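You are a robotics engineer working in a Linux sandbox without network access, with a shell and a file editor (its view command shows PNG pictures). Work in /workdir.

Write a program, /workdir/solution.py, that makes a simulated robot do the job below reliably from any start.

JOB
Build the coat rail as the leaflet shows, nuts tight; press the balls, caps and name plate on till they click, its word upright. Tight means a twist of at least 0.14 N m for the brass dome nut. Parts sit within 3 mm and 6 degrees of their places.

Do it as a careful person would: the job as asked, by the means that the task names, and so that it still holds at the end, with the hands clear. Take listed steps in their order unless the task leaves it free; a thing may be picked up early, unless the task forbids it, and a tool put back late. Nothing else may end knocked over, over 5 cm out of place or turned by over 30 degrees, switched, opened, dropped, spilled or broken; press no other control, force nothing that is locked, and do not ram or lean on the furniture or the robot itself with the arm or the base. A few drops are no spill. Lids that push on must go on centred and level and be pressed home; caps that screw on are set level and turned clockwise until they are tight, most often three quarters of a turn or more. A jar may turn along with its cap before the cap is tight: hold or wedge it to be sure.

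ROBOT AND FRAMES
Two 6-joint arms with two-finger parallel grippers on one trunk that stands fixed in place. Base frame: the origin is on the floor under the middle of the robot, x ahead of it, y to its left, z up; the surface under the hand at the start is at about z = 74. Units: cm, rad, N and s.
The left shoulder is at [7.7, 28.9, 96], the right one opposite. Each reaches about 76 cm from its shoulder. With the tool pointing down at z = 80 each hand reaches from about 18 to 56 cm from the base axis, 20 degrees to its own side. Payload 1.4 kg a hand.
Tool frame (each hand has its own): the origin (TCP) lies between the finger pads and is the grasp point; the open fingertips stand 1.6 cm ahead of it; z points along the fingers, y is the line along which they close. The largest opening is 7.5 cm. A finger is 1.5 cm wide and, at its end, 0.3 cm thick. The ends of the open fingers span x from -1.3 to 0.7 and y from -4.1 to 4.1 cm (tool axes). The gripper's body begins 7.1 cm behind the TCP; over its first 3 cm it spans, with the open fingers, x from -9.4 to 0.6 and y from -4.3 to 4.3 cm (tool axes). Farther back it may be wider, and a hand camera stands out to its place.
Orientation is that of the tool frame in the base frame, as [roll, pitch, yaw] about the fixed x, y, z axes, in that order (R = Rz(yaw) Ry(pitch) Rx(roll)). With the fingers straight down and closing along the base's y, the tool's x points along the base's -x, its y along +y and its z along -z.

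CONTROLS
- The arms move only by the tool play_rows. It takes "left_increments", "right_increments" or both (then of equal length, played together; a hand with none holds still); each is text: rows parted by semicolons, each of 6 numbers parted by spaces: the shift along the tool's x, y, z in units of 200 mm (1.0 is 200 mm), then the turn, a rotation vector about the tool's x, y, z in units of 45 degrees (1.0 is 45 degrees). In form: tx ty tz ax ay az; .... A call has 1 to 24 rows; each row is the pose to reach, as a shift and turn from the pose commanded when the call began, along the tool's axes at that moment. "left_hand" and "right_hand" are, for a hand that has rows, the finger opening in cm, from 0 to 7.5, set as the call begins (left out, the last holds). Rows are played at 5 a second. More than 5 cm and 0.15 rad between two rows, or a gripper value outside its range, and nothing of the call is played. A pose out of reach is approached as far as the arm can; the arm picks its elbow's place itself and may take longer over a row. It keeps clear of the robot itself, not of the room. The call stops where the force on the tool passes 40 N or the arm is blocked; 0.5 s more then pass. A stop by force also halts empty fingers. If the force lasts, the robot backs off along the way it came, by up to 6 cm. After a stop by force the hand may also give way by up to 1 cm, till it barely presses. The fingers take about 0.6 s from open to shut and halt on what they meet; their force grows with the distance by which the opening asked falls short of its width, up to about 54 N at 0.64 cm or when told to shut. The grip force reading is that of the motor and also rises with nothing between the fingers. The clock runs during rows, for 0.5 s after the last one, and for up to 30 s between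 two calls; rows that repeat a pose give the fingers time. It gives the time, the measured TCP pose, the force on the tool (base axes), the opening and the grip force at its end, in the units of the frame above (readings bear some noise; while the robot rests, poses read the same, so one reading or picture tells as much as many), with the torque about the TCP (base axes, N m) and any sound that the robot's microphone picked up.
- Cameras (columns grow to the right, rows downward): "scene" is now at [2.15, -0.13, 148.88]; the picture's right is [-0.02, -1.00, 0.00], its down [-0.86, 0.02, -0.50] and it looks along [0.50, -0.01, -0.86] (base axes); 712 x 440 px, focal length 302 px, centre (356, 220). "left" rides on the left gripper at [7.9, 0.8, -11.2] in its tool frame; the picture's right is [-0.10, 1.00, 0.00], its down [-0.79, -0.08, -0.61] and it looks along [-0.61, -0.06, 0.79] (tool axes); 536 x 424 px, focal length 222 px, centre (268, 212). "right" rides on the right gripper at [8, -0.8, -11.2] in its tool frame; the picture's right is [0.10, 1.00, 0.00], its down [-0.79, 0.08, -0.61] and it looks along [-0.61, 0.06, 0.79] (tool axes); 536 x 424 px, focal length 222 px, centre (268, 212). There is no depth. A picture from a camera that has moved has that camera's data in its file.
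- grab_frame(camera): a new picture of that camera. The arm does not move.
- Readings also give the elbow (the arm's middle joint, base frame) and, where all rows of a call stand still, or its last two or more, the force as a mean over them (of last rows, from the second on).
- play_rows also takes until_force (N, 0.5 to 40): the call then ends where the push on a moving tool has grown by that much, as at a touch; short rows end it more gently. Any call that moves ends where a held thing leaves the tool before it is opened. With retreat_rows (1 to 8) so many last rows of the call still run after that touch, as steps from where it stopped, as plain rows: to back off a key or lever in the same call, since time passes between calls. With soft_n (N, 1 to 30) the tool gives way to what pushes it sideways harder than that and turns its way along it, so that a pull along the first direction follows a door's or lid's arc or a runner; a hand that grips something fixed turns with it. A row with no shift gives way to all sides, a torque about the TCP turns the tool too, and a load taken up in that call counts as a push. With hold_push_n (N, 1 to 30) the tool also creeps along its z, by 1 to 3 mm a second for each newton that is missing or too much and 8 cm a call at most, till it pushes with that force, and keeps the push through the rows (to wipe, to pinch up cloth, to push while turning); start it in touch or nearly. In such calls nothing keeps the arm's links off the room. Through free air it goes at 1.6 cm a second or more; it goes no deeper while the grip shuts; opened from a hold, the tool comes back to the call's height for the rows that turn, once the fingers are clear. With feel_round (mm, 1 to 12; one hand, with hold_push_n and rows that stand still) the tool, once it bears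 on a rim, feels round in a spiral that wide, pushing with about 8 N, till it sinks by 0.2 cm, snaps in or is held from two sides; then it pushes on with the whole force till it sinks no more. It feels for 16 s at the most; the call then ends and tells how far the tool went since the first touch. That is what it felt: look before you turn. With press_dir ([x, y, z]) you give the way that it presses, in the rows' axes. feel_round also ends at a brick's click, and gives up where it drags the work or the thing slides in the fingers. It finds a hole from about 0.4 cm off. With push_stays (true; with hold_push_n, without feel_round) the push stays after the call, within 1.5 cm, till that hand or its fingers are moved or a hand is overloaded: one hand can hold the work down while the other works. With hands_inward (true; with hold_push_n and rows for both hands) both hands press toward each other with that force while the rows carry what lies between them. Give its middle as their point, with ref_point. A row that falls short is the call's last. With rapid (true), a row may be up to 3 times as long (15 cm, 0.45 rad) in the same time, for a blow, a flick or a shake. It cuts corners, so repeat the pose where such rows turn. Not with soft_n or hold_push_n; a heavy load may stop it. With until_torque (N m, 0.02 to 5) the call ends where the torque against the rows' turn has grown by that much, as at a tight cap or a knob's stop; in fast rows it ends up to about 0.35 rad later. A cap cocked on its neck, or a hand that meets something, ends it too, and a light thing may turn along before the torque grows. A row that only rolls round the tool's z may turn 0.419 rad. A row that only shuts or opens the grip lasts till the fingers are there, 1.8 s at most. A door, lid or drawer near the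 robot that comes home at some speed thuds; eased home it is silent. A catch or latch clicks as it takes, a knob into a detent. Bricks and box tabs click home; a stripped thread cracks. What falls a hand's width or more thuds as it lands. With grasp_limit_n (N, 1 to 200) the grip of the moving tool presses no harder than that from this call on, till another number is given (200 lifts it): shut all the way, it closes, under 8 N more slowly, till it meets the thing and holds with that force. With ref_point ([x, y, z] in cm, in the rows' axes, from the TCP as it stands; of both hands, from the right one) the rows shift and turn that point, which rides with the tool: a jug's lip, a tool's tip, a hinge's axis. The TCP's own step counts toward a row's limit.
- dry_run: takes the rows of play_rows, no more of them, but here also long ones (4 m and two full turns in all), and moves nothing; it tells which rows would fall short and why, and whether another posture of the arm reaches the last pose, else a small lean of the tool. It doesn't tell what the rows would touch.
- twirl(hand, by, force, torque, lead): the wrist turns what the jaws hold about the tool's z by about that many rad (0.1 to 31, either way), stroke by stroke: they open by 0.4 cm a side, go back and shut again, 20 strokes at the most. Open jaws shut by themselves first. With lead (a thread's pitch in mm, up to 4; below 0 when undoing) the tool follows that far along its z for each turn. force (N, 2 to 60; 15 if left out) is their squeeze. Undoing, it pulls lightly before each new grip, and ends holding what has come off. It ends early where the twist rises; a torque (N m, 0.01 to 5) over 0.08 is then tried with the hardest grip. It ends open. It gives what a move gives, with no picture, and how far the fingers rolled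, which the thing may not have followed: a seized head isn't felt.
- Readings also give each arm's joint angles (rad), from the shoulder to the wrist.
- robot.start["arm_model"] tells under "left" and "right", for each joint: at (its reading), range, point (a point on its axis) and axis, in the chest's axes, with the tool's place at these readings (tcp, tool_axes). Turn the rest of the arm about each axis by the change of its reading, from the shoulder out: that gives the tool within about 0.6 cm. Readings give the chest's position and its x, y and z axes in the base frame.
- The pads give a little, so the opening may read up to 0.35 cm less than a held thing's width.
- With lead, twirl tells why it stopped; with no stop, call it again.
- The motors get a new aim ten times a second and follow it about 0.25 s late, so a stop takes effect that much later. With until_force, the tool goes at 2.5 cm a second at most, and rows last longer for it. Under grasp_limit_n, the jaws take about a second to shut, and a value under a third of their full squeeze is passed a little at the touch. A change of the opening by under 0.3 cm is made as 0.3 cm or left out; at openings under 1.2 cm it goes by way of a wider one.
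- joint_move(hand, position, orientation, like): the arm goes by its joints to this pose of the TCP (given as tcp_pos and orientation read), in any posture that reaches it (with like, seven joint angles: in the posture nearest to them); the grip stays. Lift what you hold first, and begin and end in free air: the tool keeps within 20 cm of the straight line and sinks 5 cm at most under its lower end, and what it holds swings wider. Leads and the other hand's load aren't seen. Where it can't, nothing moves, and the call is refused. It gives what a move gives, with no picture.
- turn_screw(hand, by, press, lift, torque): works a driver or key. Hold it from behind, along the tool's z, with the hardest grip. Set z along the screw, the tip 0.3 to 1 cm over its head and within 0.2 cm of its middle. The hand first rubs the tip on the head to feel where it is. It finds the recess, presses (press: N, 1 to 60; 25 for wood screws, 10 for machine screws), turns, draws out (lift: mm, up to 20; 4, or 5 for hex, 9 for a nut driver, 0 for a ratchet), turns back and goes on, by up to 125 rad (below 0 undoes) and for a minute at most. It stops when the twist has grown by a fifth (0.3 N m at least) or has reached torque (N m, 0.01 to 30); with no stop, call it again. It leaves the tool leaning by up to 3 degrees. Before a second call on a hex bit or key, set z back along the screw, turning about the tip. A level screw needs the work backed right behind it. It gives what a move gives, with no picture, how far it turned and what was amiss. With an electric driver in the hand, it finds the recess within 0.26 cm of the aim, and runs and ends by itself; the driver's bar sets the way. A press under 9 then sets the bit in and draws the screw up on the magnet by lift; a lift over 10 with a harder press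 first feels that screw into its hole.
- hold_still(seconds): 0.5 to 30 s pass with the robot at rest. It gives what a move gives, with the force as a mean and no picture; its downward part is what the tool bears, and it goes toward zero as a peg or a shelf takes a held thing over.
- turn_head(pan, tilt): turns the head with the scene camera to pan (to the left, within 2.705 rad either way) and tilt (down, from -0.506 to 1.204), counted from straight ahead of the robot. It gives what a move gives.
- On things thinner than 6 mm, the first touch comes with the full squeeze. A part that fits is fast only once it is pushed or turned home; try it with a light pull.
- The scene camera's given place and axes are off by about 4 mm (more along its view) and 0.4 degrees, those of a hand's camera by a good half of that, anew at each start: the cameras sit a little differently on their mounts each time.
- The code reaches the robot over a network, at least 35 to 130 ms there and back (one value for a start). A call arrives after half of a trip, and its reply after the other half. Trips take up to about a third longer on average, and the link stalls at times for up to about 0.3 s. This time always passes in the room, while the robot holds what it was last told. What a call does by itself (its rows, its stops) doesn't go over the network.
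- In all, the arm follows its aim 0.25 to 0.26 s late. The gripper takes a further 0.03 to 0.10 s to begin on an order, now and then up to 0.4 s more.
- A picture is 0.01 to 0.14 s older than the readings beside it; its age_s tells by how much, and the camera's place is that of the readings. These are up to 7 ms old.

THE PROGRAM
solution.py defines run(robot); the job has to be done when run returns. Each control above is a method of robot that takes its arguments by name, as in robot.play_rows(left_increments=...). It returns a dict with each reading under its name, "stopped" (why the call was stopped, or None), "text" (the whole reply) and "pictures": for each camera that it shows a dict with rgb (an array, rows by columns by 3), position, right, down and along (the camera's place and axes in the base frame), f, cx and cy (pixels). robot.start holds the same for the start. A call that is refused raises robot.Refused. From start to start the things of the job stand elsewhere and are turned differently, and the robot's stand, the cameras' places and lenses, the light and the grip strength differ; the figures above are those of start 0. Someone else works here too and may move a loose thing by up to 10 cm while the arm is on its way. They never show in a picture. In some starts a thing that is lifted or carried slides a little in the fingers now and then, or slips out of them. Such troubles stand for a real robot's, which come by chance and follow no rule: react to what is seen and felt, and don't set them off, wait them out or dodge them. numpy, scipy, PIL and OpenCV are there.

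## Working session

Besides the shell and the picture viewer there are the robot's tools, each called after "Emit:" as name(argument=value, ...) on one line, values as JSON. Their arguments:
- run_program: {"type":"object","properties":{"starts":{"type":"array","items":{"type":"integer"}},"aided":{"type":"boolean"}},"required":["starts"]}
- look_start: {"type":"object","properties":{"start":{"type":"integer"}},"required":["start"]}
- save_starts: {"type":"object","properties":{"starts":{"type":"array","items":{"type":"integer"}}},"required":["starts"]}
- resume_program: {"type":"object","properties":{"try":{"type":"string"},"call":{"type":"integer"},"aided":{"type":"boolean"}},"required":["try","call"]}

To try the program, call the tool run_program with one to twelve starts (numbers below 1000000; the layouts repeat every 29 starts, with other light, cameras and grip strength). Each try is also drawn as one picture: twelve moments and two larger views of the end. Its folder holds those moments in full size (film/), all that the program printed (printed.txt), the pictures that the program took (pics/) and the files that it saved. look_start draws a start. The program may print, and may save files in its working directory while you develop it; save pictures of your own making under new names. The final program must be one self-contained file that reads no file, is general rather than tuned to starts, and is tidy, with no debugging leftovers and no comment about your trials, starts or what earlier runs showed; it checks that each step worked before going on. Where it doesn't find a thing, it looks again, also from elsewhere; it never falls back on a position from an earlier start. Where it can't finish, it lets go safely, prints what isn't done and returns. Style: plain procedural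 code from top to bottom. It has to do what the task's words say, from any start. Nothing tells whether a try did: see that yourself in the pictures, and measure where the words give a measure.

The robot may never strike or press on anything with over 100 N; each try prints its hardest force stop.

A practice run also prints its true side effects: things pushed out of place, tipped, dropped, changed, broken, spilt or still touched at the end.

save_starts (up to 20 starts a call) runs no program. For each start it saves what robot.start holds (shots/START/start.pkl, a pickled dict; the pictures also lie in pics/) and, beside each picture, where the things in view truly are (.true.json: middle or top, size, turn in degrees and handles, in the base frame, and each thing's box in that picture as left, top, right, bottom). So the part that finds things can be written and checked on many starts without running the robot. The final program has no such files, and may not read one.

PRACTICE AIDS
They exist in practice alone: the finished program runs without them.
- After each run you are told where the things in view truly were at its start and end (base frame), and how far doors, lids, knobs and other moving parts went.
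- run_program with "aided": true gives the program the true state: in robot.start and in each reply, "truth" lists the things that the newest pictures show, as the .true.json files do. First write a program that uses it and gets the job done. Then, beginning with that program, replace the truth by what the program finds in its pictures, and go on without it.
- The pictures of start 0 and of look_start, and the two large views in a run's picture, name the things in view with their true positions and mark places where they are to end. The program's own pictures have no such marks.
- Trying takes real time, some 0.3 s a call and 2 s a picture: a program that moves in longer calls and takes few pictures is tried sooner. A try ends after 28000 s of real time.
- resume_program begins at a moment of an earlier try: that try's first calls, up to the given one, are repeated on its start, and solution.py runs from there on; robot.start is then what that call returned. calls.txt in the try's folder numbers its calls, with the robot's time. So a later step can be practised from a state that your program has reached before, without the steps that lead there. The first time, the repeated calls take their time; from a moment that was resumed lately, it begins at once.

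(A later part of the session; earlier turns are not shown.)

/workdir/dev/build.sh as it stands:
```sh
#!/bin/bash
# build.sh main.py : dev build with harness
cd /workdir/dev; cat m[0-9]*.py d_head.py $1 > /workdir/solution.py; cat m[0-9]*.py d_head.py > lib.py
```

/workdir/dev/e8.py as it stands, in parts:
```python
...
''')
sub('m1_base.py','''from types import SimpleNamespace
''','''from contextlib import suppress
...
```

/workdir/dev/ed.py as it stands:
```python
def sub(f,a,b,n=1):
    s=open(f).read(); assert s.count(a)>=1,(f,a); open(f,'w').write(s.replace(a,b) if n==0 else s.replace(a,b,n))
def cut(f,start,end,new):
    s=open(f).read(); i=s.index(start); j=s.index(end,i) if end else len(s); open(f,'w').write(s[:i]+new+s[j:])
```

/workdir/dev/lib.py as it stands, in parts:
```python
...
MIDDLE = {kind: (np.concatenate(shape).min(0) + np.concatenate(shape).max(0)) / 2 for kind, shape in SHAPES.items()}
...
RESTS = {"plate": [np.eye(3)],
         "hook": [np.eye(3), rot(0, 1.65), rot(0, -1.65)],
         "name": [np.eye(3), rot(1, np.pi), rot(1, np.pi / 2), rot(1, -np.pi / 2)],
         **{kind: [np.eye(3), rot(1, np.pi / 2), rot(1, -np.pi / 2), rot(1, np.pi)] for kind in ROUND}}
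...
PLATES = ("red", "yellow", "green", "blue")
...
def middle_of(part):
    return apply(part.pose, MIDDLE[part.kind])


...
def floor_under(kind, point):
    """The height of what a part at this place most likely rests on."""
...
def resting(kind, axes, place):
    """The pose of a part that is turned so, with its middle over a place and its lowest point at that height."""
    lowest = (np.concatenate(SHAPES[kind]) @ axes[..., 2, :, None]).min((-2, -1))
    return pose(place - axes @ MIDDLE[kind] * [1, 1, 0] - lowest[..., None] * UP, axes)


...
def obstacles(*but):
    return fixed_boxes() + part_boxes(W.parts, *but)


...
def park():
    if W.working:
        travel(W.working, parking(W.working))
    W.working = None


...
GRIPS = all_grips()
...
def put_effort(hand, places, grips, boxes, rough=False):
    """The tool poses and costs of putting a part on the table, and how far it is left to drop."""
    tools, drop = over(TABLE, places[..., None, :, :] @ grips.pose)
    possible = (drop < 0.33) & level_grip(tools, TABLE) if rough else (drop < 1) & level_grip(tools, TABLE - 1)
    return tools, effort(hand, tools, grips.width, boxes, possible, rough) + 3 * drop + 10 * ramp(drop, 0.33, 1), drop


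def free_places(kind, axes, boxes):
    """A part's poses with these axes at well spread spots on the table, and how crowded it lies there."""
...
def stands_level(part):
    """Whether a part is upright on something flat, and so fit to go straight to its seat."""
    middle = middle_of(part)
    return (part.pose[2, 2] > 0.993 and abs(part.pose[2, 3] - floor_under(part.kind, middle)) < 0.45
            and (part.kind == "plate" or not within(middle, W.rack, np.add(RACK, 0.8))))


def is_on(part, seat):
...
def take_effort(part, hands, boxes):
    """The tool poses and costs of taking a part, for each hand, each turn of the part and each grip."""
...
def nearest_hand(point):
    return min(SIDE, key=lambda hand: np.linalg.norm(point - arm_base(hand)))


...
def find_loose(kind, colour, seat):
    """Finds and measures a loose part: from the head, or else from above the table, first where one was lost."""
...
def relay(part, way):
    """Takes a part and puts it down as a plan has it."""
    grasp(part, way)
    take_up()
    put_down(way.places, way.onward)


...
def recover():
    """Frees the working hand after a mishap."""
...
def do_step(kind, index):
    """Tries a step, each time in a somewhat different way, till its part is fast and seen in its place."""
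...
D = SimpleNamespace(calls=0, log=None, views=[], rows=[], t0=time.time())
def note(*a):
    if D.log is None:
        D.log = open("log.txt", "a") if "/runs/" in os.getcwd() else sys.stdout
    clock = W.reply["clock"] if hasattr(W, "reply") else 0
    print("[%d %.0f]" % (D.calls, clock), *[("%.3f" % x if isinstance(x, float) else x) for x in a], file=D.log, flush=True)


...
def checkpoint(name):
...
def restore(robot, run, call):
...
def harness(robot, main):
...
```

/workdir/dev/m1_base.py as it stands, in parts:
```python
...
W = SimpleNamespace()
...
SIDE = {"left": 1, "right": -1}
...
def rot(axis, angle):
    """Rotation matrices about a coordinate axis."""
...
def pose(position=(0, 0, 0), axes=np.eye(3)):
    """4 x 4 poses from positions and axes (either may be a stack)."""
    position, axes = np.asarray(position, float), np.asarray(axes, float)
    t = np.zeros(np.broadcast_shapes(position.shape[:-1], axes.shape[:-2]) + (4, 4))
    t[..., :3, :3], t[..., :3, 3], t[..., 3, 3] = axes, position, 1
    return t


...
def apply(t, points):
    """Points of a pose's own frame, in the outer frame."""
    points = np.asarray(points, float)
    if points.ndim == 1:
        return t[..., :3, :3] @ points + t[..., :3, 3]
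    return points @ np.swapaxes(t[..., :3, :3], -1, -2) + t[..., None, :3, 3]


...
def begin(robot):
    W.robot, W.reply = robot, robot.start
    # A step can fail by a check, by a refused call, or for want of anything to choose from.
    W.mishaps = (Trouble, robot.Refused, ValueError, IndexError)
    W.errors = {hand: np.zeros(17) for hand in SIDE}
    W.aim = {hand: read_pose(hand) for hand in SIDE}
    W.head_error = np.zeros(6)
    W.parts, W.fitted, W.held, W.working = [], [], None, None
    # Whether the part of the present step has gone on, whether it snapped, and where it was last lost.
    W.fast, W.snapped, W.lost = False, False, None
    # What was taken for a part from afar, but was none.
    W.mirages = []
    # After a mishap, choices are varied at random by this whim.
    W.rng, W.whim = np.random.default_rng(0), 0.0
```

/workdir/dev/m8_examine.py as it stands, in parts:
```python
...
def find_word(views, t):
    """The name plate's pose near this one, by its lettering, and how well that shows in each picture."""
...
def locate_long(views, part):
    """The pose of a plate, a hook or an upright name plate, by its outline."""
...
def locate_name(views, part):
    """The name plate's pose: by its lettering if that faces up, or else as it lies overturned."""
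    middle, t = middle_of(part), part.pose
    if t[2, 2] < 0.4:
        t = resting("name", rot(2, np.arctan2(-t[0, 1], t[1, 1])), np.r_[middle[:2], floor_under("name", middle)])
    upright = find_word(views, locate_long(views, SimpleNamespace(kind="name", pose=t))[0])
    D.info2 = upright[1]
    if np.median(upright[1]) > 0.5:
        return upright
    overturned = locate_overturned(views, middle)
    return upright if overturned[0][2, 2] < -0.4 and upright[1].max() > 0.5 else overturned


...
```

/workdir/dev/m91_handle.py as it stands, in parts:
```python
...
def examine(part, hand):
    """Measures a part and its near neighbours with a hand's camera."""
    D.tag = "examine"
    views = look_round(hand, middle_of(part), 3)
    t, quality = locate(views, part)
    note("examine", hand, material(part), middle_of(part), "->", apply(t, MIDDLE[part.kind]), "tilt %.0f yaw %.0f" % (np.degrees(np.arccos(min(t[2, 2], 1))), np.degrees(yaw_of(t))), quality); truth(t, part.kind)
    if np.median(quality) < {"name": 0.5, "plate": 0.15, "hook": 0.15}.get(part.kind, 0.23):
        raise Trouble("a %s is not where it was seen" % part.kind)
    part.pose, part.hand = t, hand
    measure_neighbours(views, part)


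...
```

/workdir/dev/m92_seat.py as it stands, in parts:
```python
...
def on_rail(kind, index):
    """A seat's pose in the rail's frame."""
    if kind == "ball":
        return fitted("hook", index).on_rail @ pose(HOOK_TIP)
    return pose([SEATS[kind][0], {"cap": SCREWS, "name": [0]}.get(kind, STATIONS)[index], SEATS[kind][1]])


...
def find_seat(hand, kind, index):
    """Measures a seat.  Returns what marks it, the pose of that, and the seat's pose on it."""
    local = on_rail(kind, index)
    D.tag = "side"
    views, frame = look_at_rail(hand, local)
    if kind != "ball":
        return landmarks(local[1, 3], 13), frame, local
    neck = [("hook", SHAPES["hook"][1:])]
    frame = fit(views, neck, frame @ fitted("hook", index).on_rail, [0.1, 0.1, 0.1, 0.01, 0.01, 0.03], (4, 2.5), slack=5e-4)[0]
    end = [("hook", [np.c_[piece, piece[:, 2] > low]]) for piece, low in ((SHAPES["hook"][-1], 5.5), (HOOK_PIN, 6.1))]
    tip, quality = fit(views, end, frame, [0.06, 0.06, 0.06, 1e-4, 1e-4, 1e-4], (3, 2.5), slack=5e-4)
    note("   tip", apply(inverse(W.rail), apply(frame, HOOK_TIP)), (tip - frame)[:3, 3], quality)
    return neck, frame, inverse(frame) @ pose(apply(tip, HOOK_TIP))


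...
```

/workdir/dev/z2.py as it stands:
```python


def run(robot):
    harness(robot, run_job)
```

Emit:
resume_program(try="038_start117", call=1619, aided=true)

```text
start 117: the program ran to its end; ended at 2696 s after 102 calls; force stops 0; side effects: none; picture: runs/040_start117/film.png
truly, at the start (base frame, cm): red back plate middle [36.9, 14.2, 75.7], turned -93.0 degrees; swan neck hook middle [34.2, 42.4, 77.3], turned 47.0 degrees; yellow back plate middle [37.6, 28.2, 75.7], turned -93.0 degrees; swan neck hook middle [38.9, 63.1, 77.3], turned 3.0 degrees; green back plate middle [36.5, 7.2, 75.7], turned -93.0 degrees; swan neck hook middle [37.3, 51.5, 77.3], turned -136.0 degrees; blue back plate middle [37.2, 21.2, 75.7], turned -93.0 degrees; swan neck hook middle [56.9, 51.5, 77.3], turned -177.0 degrees; brass dome nut middle [45.8, 12.0, 74.9], turned 116.0 degrees; white ball middle [51.5, -29.0, 75.0], turned 72.0 degrees; brass dome nut middle [30.5, -8.6, 74.9], turned -130.0 degrees; white ball middle [56.9, -5.1, 75.0], turned -17.0 degrees; brass dome nut middle [39.8, -4.6, 74.9], turned 73.0 degrees; white ball middle [41.2, -26.9, 75.0], turned 115.0 degrees; brass dome nut middle [43.0, 7.2, 74.9], turned -142.0 degrees; white ball middle [69.7, -10.9, 75.0], turned -158.0 degrees
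truly, at the end (base frame, cm): red back plate middle [54.7, 34.6, 76.8], turned -90.0 degrees; swan neck hook middle [53.2, 26.5, 80.3], turned -89.0 degrees; yellow back plate middle [54.7, 26.6, 76.8], turned -90.0 degrees; swan neck hook middle [53.1, 5.5, 80.3], turned -88.0 degrees; green back plate middle [54.7, 13.6, 76.8], turned -90.0 degrees; swan neck hook middle [53.2, 13.5, 80.3], turned -88.0 degrees; blue back plate middle [54.7, 5.5, 76.8], turned -90.0 degrees; swan neck hook middle [53.2, 34.5, 80.3], turned -89.0 degrees; brass dome nut middle [55.8, 34.5, 78.3], turned 157.0 degrees; white ball middle [51.5, 5.4, 84.0], turned 33.0 degrees; brass dome nut middle [55.9, 5.5, 78.3], turned -64.0 degrees; white ball middle [51.6, 34.5, 84.0], turned 6.0 degrees; brass dome nut middle [55.8, 13.5, 78.3], turned 112.0 degrees; white ball middle [51.6, 13.5, 84.0], turned -174.0 degrees; brass dome nut middle [55.8, 26.5, 78.3], turned -34.0 degrees; white ball middle [51.6, 26.5, 84.0], turned -152.0 degrees
CRASH 4, 2.5), slack=5e-4)
                                    ~~~~~~~^^^^^^
  File "solution.py", line 1328, in outline
    overturned = part.kind == "name" and part.pose[2, 2] < 0.4
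                                         ^^^^^^^^^
AttributeError: 'types.SimpleNamespace' object has no attribute 'pose'
```

```bash
cd /workdir/dev; export OMP_NUM_THREADS=1; grep -v "lower\|hover\|truth" ../runs/040_start117/log.txt | cut -c1-170 | head -50; grep -n "outline(" m*.py | cut -c1-170; grep -n "SimpleNamespace(kind" m*.py | cut -c1-190
```

```text
[1628 2565] examine right name [ 39.755 -37.25   74.5  ] -> [ 38.226 -36.598  75.302] tilt 90 yaw -134 [0.888 0.603 0.836]
[1628 2565]  name [ 38.226 -36.598  75.302]
[1628 2565] plan right staged 4.627 7.040 yaw 60 pitch -30 [5.54]
[1630 2574]    over [0.022 0.017 0.013] 0.522
[1632 2576]    down [-0.037  0.056  0.058] [ 0.3 -0.6  0.7]
[1633 2577]    shut 5.520 5.540
[1635 2578]    held [-0.002  0.    -0.002] [0.001 0.003 0.001] [0.348] 5.520
[1635 2578]    put [39.    -3.109 74.284] tilt 13 0 4.142 3.635 0.169
[1641 2587]    landed [-0.135  0.018 -0.168] [-4.5 -6.4 11.1]
[1652 2608] examine left name [39.    -3.    74.772] -> [38.764 -3.087 74.692] tilt 13 yaw 90 [0.735 0.822 0.939]
[1652 2608]  name [38.764 -3.087 74.692]
[1652 2608] plan left staged 2.596 7.040 yaw -90 pitch 23 [5.54]
[1654 2612]    over [0.066 0.144 0.   ] 0.385
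[1656 2614]    down [-0.024  0.049 -0.016] [ 0.3 -0.7 -0.4]
[1657 2616]    shut 5.520 5.540
[1659 2618]    held [ 0.112  0.006 -0.11 ] [ 0.004 -0.234  0.005] [0.579] 5.520
[1659 2618]    put [38. 51. 74.] tilt 0 0 2.575 2.575 0.000
[1664 2628]    landed [-0.051 -0.013  0.082] [-2.5 -1.   5.7]
[1673 2639] examine left name [38.  51.  74.5] -> [37.966 50.903 74.718] tilt 0 yaw 150 [0.957 0.861 0.934]
[1673 2639]  name [37.966 50.903 74.718]
[1673 2639] plan left direct 0.075 4.100 yaw 60 pitch 20 [2.6]
[1679 2648]    rail [ 0.04   0.151 -0.002] 0.001 [0.391 0.493 0.307] [-1.051 -1.542  1.597]
[1681 2653]    over [-0.038  0.005 -0.019] 0.209
[1683 2655]    down [-0.029 -0.041 -0.02 ] [ 1.  -1.3 -1.1]
[1684 2656]    shut 2.510 2.600
[1686 2657]    held [-0.001 -0.002 -0.14 ] [ 0.    -0.024 -0.001] [0.375] 2.510
[1691 2667]    held [-0.003 -0.006 -0.057] [0.002 0.011 0.   ] [0.636] 2.510
[1693 2668]    held [-0.006 -0.004 -0.057] [0.002 0.01  0.   ] [0.618] 2.510
[1695 2668]    held [-0.005 -0.003 -0.054] [0.002 0.015 0.   ] [0.68] 2.510
[1697 2669]    held [-0.005 -0.003 -0.056] [ 0.002  0.012 -0.   ] [0.656] 2.510
[1705 2678]    catch 2 0.38 0.03 [-0.027  0.231  0.028] F [-2.   1.3  3.2] T [-0.07  0.02 -0.03] gap 2.510
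[1706 2679]    push [-0.009  0.273 -0.002] F [2.9 0.5 8.4] T [-0.05  0.17 -0.02] gap 2.510
[1707 2680]    push [-0.023  0.316 -0.107] F [-2.9  0.1  9. ] T [-0.1   0.05 -0.01] gap 2.510
[1708 2680]    push [-0.033  0.298 -0.128] F [ 0.2 -0.2 14.1] T [-0.07  0.19  0.01] gap 2.510
[1709 2681]    push [-0.055  0.269 -0.207] F [ 0.7  0.1 16.9] T [-0.05  0.23 -0.01] gap 2.510
[1710 2682]    push [-0.043  0.224 -0.286] F [-2.9  0.3 19.7] T [-0.05  0.2  -0.04] gap 2.510
[1711 2683]    push [-0.046  0.254 -0.335] F [-0.6  1.4 22.5] T [-0.05  0.15 -0.03] gap 2.510
[1712 2683]    >> play_rows {} ['heard: snap']
[1712 2684]    push [-0.172  0.28  -0.48 ] F [ 0.8  0.2 23.5] T [ 0.18  0.55 -0.02] gap 2.510
[1721 2696]    rail [0.03  0.061 0.028] -0.003 [0.39  0.208 0.338] [-1.799  1.622  1.262]
[1721 2696] Traceback (most recent call last):
  File "solution.py", line 2505, in harness
    main(_Proxy(robot))
    ~~~~^^^^^^^^^^^^^^^
  File "solution.py", line 2540, in main
    do_step(kind, index)
    ~~~~~~~^^^^^^^^^^^^^
  File "solution.py", line 2389, in do_step
    part = on_seat(kind, index)
  File "solution.py", line 2287, in on_seat
m8_examine.py:85:def outline(part):
m8_examine.py:133:    middle, across, radii, trust = rim(view, outline(part)[0][0], middle)
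m8_examine.py:152:    middle = apply(fit(views, outline(part), t, [0.3, 0.3, 0.3, 1e-4, 1e-4, 1e-4])[0], MIDDLE[kind])
m8_examine.py:158:    return fit(views, outline(part), t, [0.4, 0.4, 0.4, 1e-4, 1e-4, 1e-4], (7, 4, 2.5))
m8_examine.py:164:    sights = [(view, likeness_map(view, outline(part)[0][0])) for view in views]
m8_examine.py:169:    still, leaning = (fit(views, outline(part), t, [0.4, 0.4, 0.4, lean, lean, 0.12], (8, 5, 3, 2.5)) for lean in (1e-4, 0.04))
m8_examine.py:190:    sights = [(view, likeness_map(view, outline(part)[0][0])) for view in views]
m91_handle.py:109:    t, quality = fit([view], outline(part), view.tool @ part.taken, spread, (7, 4, 2.5), across, 0)
m91_handle.py:141:    t, quality = as_seen(prepare(grab(hand)), outline(part), way.pose)
m92_seat.py:238:        part.pose, quality = fit(views, outline(part), frame @ local @ pose(0.2 * UP), spread, (9, 6, 4, 2.5), slack=5e-4)
m6_scene.py:192:                parts.append(SimpleNamespace(kind=kind, colour=colour, pose=t, score=score))
m8_examine.py:178:    upright = find_word(views, locate_long(views, SimpleNamespace(kind="name", pose=t))[0])
m90_plan.py:258:    return any(take_effort(SimpleNamespace(kind=part.kind, pose=t), SIDE, fixed_boxes())[1].min() < CRAMPED + 4 for t in poses)
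m92_seat.py:232:    part = SimpleNamespace(kind=kind, colour=PLATES[index] if kind == "plate" else None, index=index,
```

```bash
cd /workdir/dev; export OMP_NUM_THREADS=1
python - <<'E'
from ed import *
sub('m8_examine.py','''    middle, t = middle_of(part), part.pose
    if t[2, 2] < 0.4:
        t = resting("name", rot(2, np.arctan2(-t[0, 1], t[1, 1])), np.r_[middle[:2], floor_under("name", middle)])
    upright = find_word(views, locate_long(views, SimpleNamespace(kind="name", pose=t))[0])
    D.info2 = upright[1]
''','''    middle = middle_of(part)
    flat = pose(middle - MIDDLE["name"], rot(2, np.arctan2(-part.pose[0, 1], part.pose[1, 1])))
    upright = find_word(views, locate_long(views, SimpleNamespace(kind="name", pose=flat))[0])
    note("   word", upright[1])
''')
sub('m92_seat.py','''    local = on_rail(kind, index)
    part = SimpleNamespace(kind=kind, colour=PLATES[index] if kind == "plate" else None, index=index,
                           hand=nearest_hand(apply(W.rail, local[:3, 3])))
''','''    local = on_rail(kind, index)
    part = SimpleNamespace(kind=kind, colour=PLATES[index] if kind == "plate" else None, index=index, pose=W.rail @ local,
                           hand=nearest_hand(apply(W.rail, local[:3, 3])))
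''')
sub('m1_base.py','ValueError, IndexError)','ValueError, IndexError, cv2.error)')
E
cat > z4.py <<'E'


def main(robot):
    restore(robot, "038_start117", 1619)
    seat = W.rail @ on_rail("name", 0)
    part = find_loose("name", None, seat[:3, 3])
    boxes = obstacles(part)
    tools, take = take_effort(part, [part.hand], boxes)
    h = list(SIDE).index(part.hand)
    axes = rot(2, np.radians(np.arange(0, 360, 30))) @ rot(1, np.array([0, .22, -.22]))[:, None] @ RESTS["name"][1]
    places, crowding = free_places("name", axes, boxes)
    put = put_effort(part.hand, places, GRIPS["name"], boxes, True)[1] + crowding[..., None]
    g = (take[h, 0] + put.min((0, 1, 2))).argmin()
    note("TEST", take[h, 0, g], put.min((0, 1, 2))[g])
    way = SimpleNamespace(hand=part.hand, pose=part.pose, grip=GRIPS["name"][g:g + 1].copy(), opening=7, places=places.reshape(-1, 4, 4), onward=crowding.ravel())
    relay(part, way)
    park()
    checkpoint("face down")
    do_step("name", 0)
    checkpoint("done name 0")
    park()

def run(robot):
    harness(robot, main)
E
./build.sh z4.py
```

```text
(no output)
```

Emit:
resume_program(try="038_start117", call=1619, aided=true)

```text
start 117: the program ran to its end; ended at 2580 s after 17 calls; force stops 0; side effects: none; picture: runs/041_start117/film.png
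truly, at the start (base frame, cm): red back plate middle [36.9, 14.2, 75.7], turned -93.0 degrees; swan neck hook middle [34.2, 42.4, 77.3], turned 47.0 degrees; yellow back plate middle [37.6, 28.2, 75.7], turned -93.0 degrees; swan neck hook middle [38.9, 63.1, 77.3], turned 3.0 degrees; green back plate middle [36.5, 7.2, 75.7], turned -93.0 degrees; swan neck hook middle [37.3, 51.5, 77.3], turned -136.0 degrees; blue back plate middle [37.2, 21.2, 75.7], turned -93.0 degrees; swan neck hook middle [56.9, 51.5, 77.3], turned -177.0 degrees; brass dome nut middle [45.8, 12.0, 74.9], turned 116.0 degrees; white ball middle [51.5, -29.0, 75.0], turned 72.0 degrees; brass dome nut middle [30.5, -8.6, 74.9], turned -130.0 degrees; white ball middle [56.9, -5.1, 75.0], turned -17.0 degrees; brass dome nut middle [39.8, -4.6, 74.9], turned 73.0 degrees; white ball middle [41.2, -26.9, 75.0], turned 115.0 degrees; brass dome nut middle [43.0, 7.2, 74.9], turned -142.0 degrees; white ball middle [69.7, -10.9, 75.0], turned -158.0 degrees
truly, at the end (base frame, cm): red back plate middle [54.7, 34.6, 76.8], turned -90.0 degrees; swan neck hook middle [53.2, 26.5, 80.3], turned -89.0 degrees; yellow back plate middle [54.7, 26.6, 76.8], turned -90.0 degrees; swan neck hook middle [53.1, 5.5, 80.3], turned -88.0 degrees; green back plate middle [54.7, 13.6, 76.8], turned -90.0 degrees; swan neck hook middle [53.2, 13.5, 80.3], turned -88.0 degrees; blue back plate middle [54.7, 5.5, 76.8], turned -90.0 degrees; swan neck hook middle [53.2, 34.5, 80.3], turned -89.0 degrees; brass dome nut middle [55.9, 34.5, 78.3], turned 157.0 degrees; white ball middle [51.5, 5.4, 84.0], turned 33.0 degrees; brass dome nut middle [55.9, 5.5, 78.3], turned -64.0 degrees; white ball middle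 [51.6, 34.5, 84.0], turned 6.0 degrees; white ball middle [51.6, 13.5, 84.0], turned -174.0 degrees; brass dome nut middle [55.9, 26.5, 78.3], turned -34.0 degrees; white ball middle [51.6, 26.5, 84.0], turned -152.0 degrees; copper cover cap middle [54.0, 0.8, 77.2], turned 61.0 degrees
CRASH ^^^^^^^^^^^^^^^^^^^^^^^^
  File "solution.py", line 1970, in put_down
    travel(hand, shifted(target, 2 * UP))
    ~~~~~~^^^^^^^^^^^^^^^^^^^^^^^^^^^^^^^
  File "solution.py", line 1138, in travel
    raise Trouble("the arm was stopped on its way")
<run_path>.Trouble: the arm was stopped on its way
```

```bash
cd /workdir/dev; export OMP_NUM_THREADS=1; grep -v "lower\|hover\|truth" ../runs/041_start117/log.txt | cut -c1-200 | head -14
```

```text
[1628 2565]    word [0.072 0.369 0.272]
[1628 2565] examine right name [ 39.705 -37.259  74.5  ] -> [ 38.227 -36.615  75.305] tilt 90 yaw -97 [0.894 0.573 0.776]
[1628 2565] TEST 0.827 0.254
[1630 2572]    over [-0.061 -0.357 -0.065] 0.416
[1632 2574]    down [ 0.031 -0.057  0.039] [-0.7  0.7  0.1]
[1633 2575]    shut 5.540 5.540
[1635 2577]    held [-0.077 -0.013  0.082] [ 0.005 -0.094  0.005] [0.531] 5.540
[1635 2577]    put [ 37.945 -34.094  75.26 ] tilt 167 0 0.000 0.000 0.000
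[1636 2577]    >> play_rows {} ['stopped in row 11 (right hand): the held thing left the tool; the commanded pose is now the measured one']
[1636 2580] Traceback (most recent call last):
  File "solution.py", line 2504, in harness
    main(_Proxy(robot))
    ~~~~^^^^^^^^^^^^^^^
  File "solution.py", line 2547, in main
```

```bash
cd /workdir/dev; export OMP_NUM_THREADS=1
cat > z4.py <<'E'


def main(robot):
    restore(robot, "038_start117", 1619)
    seat = W.rail @ on_rail("name", 0)
    W.mirages, W.lost = [], W.rail[:3, 3]
    for k in range(4):
      try:
        part = find_loose("name", None, seat[:3, 3])
        if part.pose[2, 2] < -0.9: break
        boxes = obstacles(part)
        tools, take = take_effort(part, [part.hand], boxes)
        h = list(SIDE).index(part.hand)
        rests = [RESTS["name"][1]] if part.pose[2, 2] < 0.4 else RESTS["name"][2:]
        axes = rot(2, np.radians(np.arange(0, 360, 30))) @ rot(1, np.array([0, .22, -.22]))[:, None] @ rests[0]
        places, crowding = free_places("name", axes, boxes)
        put = put_effort(part.hand, places, GRIPS["name"], boxes, True)[1] + crowding[..., None]
        g = (take[h, 0] + put.min((0, 1, 2))).argmin()
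        note("TEST", take[h, 0, g], put.min((0, 1, 2))[g])
        way = SimpleNamespace(hand=part.hand, pose=part.pose, grip=GRIPS["name"][g:g + 1].copy(), opening=7, places=places.reshape(-1, 4, 4), onward=crowding.ravel())
        relay(part, way)
      except Trouble as e:
        note("TEST trouble", e); recover()
    park()
    checkpoint("face down")
    do_step("name", 0)
    checkpoint("done name 0")
    park()

def run(robot):
    harness(robot, main)
E
./build.sh z4.py
```

```text
(no output)
```

Emit:
resume_program(try="038_start117", call=1619, aided=true)

```text
start 117: the program ran to its end; ended at 2762 s after 139 calls; force stops 0; side effects: none; picture: runs/042_start117/film.png
truly, at the start (base frame, cm): red back plate middle [36.9, 14.2, 75.7], turned -93.0 degrees; swan neck hook middle [34.2, 42.4, 77.3], turned 47.0 degrees; yellow back plate middle [37.6, 28.2, 75.7], turned -93.0 degrees; swan neck hook middle [38.9, 63.1, 77.3], turned 3.0 degrees; green back plate middle [36.5, 7.2, 75.7], turned -93.0 degrees; swan neck hook middle [37.3, 51.5, 77.3], turned -136.0 degrees; blue back plate middle [37.2, 21.2, 75.7], turned -93.0 degrees; swan neck hook middle [56.9, 51.5, 77.3], turned -177.0 degrees; brass dome nut middle [45.8, 12.0, 74.9], turned 116.0 degrees; white ball middle [51.5, -29.0, 75.0], turned 72.0 degrees; brass dome nut middle [30.5, -8.6, 74.9], turned -130.0 degrees; white ball middle [56.9, -5.1, 75.0], turned -17.0 degrees; brass dome nut middle [39.8, -4.6, 74.9], turned 73.0 degrees; white ball middle [41.2, -26.9, 75.0], turned 115.0 degrees; brass dome nut middle [43.0, 7.2, 74.9], turned -142.0 degrees; white ball middle [69.7, -10.9, 75.0], turned -158.0 degrees
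truly, at the end (base frame, cm): red back plate middle [54.7, 34.6, 76.8], turned -90.0 degrees; swan neck hook middle [53.2, 26.5, 80.3], turned -89.0 degrees; yellow back plate middle [54.7, 26.6, 76.8], turned -90.0 degrees; swan neck hook middle [53.1, 5.5, 80.3], turned -88.0 degrees; green back plate middle [54.7, 13.6, 76.8], turned -90.0 degrees; swan neck hook middle [53.2, 13.5, 80.3], turned -88.0 degrees; blue back plate middle [54.7, 5.5, 76.8], turned -90.0 degrees; swan neck hook middle [53.2, 34.5, 80.3], turned -89.0 degrees; brass dome nut middle [55.8, 34.5, 78.3], turned 157.0 degrees; white ball middle [51.5, 5.4, 84.0], turned 33.0 degrees; brass dome nut middle [55.8, 5.5, 78.3], turned -64.0 degrees; white ball middle [51.6, 34.5, 84.0], turned 6.0 degrees; brass dome nut middle [55.8, 13.5, 78.3], turned 112.0 degrees; white ball middle [51.6, 13.5, 84.0], turned -174.0 degrees; brass dome nut middle [55.8, 26.5, 78.3], turned -34.0 degrees; white ball middle [51.6, 26.5, 84.0], turned -152.0 degrees
```

```bash
cd /workdir/dev; grep -v "lower\|hover\|truth\|  down\|  shut\|push" ../runs/042_start117/log.txt | cut -c1-170 | head -90
```

```text
[1628 2565]    word [0.157 0.386 0.173]
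[1628 2565] examine right name [ 39.705 -37.259  74.5  ] -> [ 38.213 -36.6    75.295] tilt 90 yaw 59 [0.9   0.604 0.743]
[1628 2565] TEST 0.827 0.254
[1630 2572]    over [-0.045 -0.362 -0.051] 0.390
[1635 2576]    held [-0.068 -0.008  0.101] [ 0.007 -0.082  0.004] [0.478] 5.540
[1635 2576]    put [ 37.945 -34.094  75.26 ] tilt 167 0 0.099 0.000 0.033
[1640 2584]    landed [ 0.004 -0.028  0.154] [-0.5  1.   5.5]
[1651 2600]    word [0.249 0.303 0.301]
[1651 2600] examine right name [ 38.286 -34.024  74.5  ] -> [ 38.171 -33.722  74.491] tilt 180 yaw -120 [0.686 0.569 0.502]
[1652 2604] CHECKPOINT face down call 1652 cpu 4 real 58
[1660 2617]    word [0.311 0.38  0.284]
[1660 2617] examine right name [ 38.286 -34.024  74.5  ] -> [ 38.173 -33.8    74.463] tilt 180 yaw -120 [0.477 0.685 0.669]
[1660 2617]  name [ 38.173 -33.8    74.463]
[1660 2617] plan right staged 8.630 7.040 yaw 60 pitch 50 [5.54]
[1662 2625]    over [-0.03  -0.166 -0.032] 0.319
[1667 2630]    held [-0.035  0.001  0.1  ] [-0.002 -0.001 -0.001] [0.346] 5.520
[1667 2630]    put [ 35.423 -13.244  75.487] tilt 103 0 7.578 7.498 0.000
[1673 2639]    landed [-0.049  0.065  0.024] [ 2.6 -0.4  6. ]
[1684 2663]    word [0.215 0.297 0.182]
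[1684 2663] examine left name [ 35.    -13.     75.378] -> [ 35.204 -13.134  75.434] tilt 90 yaw -119 [0.828 0.544 0.894]
[1684 2663]  name [ 35.204 -13.134  75.434]
[1684 2663] plan left staged 3.938 7.040 yaw -30 pitch 50 [5.54]
[1686 2667]    over [-0.081 -0.005  0.086] 0.368
[1691 2672]    held [-0.043 -0.003 -0.027] [-0.    -0.053  0.001] [0.255] 5.540
[1691 2672]    put [38.055 50.906 74.284] tilt 13 0 3.411 3.235 0.059
[1697 2684]    landed [0.165 0.051 0.01 ] [-1.7 -3.   5.1]
[1706 2697]    word [0.966 0.682 0.919]
[1706 2697] examine left name [38.    51.    74.772] -> [38.204 50.974 74.611] tilt 0 yaw -61 [0.966 0.682 0.919]
[1706 2697]  name [38.204 50.974 74.611]
[1706 2697] plan left direct 1.032 4.100 yaw 29 pitch 20 [2.6]
[1712 2708]    rail [0.039 0.165 0.004] -0.002 [0.383 0.303 0.422] [ 0.003 -0.93   1.423]
[1714 2712]    over [ 0.046 -0.147 -0.002] 0.457
[1719 2716]    held [ 0.007  0.006 -0.018] [ 0.    -0.007  0.001] [0.467] 2.510
[1723 2724]    held [-0.002  0.006  0.014] [0.002 0.008 0.001] [0.313] 2.510
[1725 2724]    held [-0.003  0.005  0.004] [0.002 0.006 0.002] [0.332] 2.510
[1727 2725]    held [0.002 0.006 0.016] [0.002 0.016 0.004] [0.346] 2.510
[1729 2726]    held [-0.004  0.005  0.017] [0.001 0.009 0.002] [0.351] 2.510
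[1738 2736]    catch 0 0.37 0.21 [-0.141 -0.489  0.207] F [ 0.6  1.  -0.2] T [-0.01 -0.02 -0.01] gap 2.510
[1747 2742]    >> play_rows {} ['heard: snap']
[1756 2755]    rail [0.07  0.143 0.037] -0.003 [0.34  0.363 0.359] [-1.237 -1.158  3.055]
[1756 2755] check name 0 [-0.04  -0.028 -0.034] [-0.008  0.022 -0.   ] [0.586 0.61  0.628]
[1756 2755] CHECKPOINT done name 0 call 1756 cpu 12 real 250
[1758 2762] END cpu 12 real 254
```

```bash
cd /workdir/dev; export OMP_NUM_THREADS=1
python - <<'E'
from ed import *
sub('m91_handle.py','{"name": 0.5, "plate"','{"name": 0.42, "plate"')
E
./build.sh z2.py; cat t78.py; python strip.py; awk 'length>125{print FILENAME":"FNR": "$0}' final.py
```

```text
from dv import *
import glob,os
ims=[]
for s in sys.argv[2].split(','):
    run='%s_start%s'%(sys.argv[1],s); load_state(run,-1)
    meta=pickle.load(open('/workdir/runs/%s/views.pkl'%run,'rb'))
    idx=[i for i,m in enumerate(meta) if m['tag']=='check' and m['camera']!='scene'][-3:]
    V=load_views(run,idx); c=apply(W.rail,[0,0,1.0])
    v=min(V,key=lambda v:-unit(v.pose[:3,3]-c)[2])
    g=-level_grid(pose(),4,9,0.04)+0; pts=apply(W.rail,g.reshape(-1,3)+[0,0,1.0]).reshape(g.shape)
    px=project(v,pts).astype(np.float32); im=cv2.remap(v.rgb,px[...,0],px[...,1],cv2.INTER_CUBIC)
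    cv2.putText(im,s,(5,25),0,.9,(255,0,255),2); ims.append(im)
save('a',ims,4)
unused globals []
undefined set() lines 2368 longest 140
final.py:1381:     inner, outer = (np.sort(sample(view.colours[..., 1].copy(), project(view, apply(poses, lathe(np.c_[pair, [0, 0]], n=8)))))
final.py:1402:     tries = [match(sights, kind, pose(middle, rot(2, yaw)) @ shifted(part.pose, -middle), 1.25, 0.75) for yaw in (0, -0.15, 0.15)]
final.py:1406:     still, leaning = (fit(views, outline(part), t, [0.4, 0.4, 0.4, lean, lean, 0.12], (8, 5, 3, 2.5)) for lean in (1e-4, 0.04))
final.py:1468:         for pitches, step, rise, depth, cost in ((np.arange(-30, 31, 10), 22.5, -0.2, 0, 1), ([40, 50, 60], 22.5, 0.25, 0.25, 1),
final.py:1476:                  *(grips_on("hook", HOOK_SPINE[i], 0.95, [90, 270], sideways, 0.1, 2, False, slant) for i, slant in ((6, 0.8), (2, -0.9)))],
final.py:1504:         cost[which] += np.where(room > (0.005 if W.held else 0.04), 0.7 * ramp(room, 0.4, 0) + ramp(room, 0.15, 0.04), np.inf)
final.py:1684:     return any(take_effort(SimpleNamespace(kind=part.kind, pose=t), SIDE, fixed_boxes())[1].min() < CRAMPED + 4 for t in poses)
final.py:1692:     toll = 2 * ramp(room, 2, 0) + 8 * ramp(room, 0.2, -0.6) + 4 * ramp(outness(grid), 67, 74) + 99 * ~on_table(grid, size + 1)
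final.py:1726:     return next((t[i] for i in np.argsort(cost)[:np.isfinite(cost).sum()] if hand_room(paths[i], 0, boxes, (0.4,)).min() > 0.3), None)
final.py:2077:     frame = fit(views, neck, frame @ fitted("hook", index).on_rail, [0.1, 0.1, 0.1, 0.01, 0.01, 0.03], (4, 2.5), slack=5e-4)[0]
final.py:2204:     play(hand, about(aimed(hand), centre, np.linspace(0, max(span - begun, 0), int(span / 0.13) + 2)), free=False, until_torque=0.3)
final.py:2313:         W.parts = [one for one in find_parts(look_from_head()) if np.linalg.norm(middle_of(one) - middle_of(part)) > 2] + [part]
```

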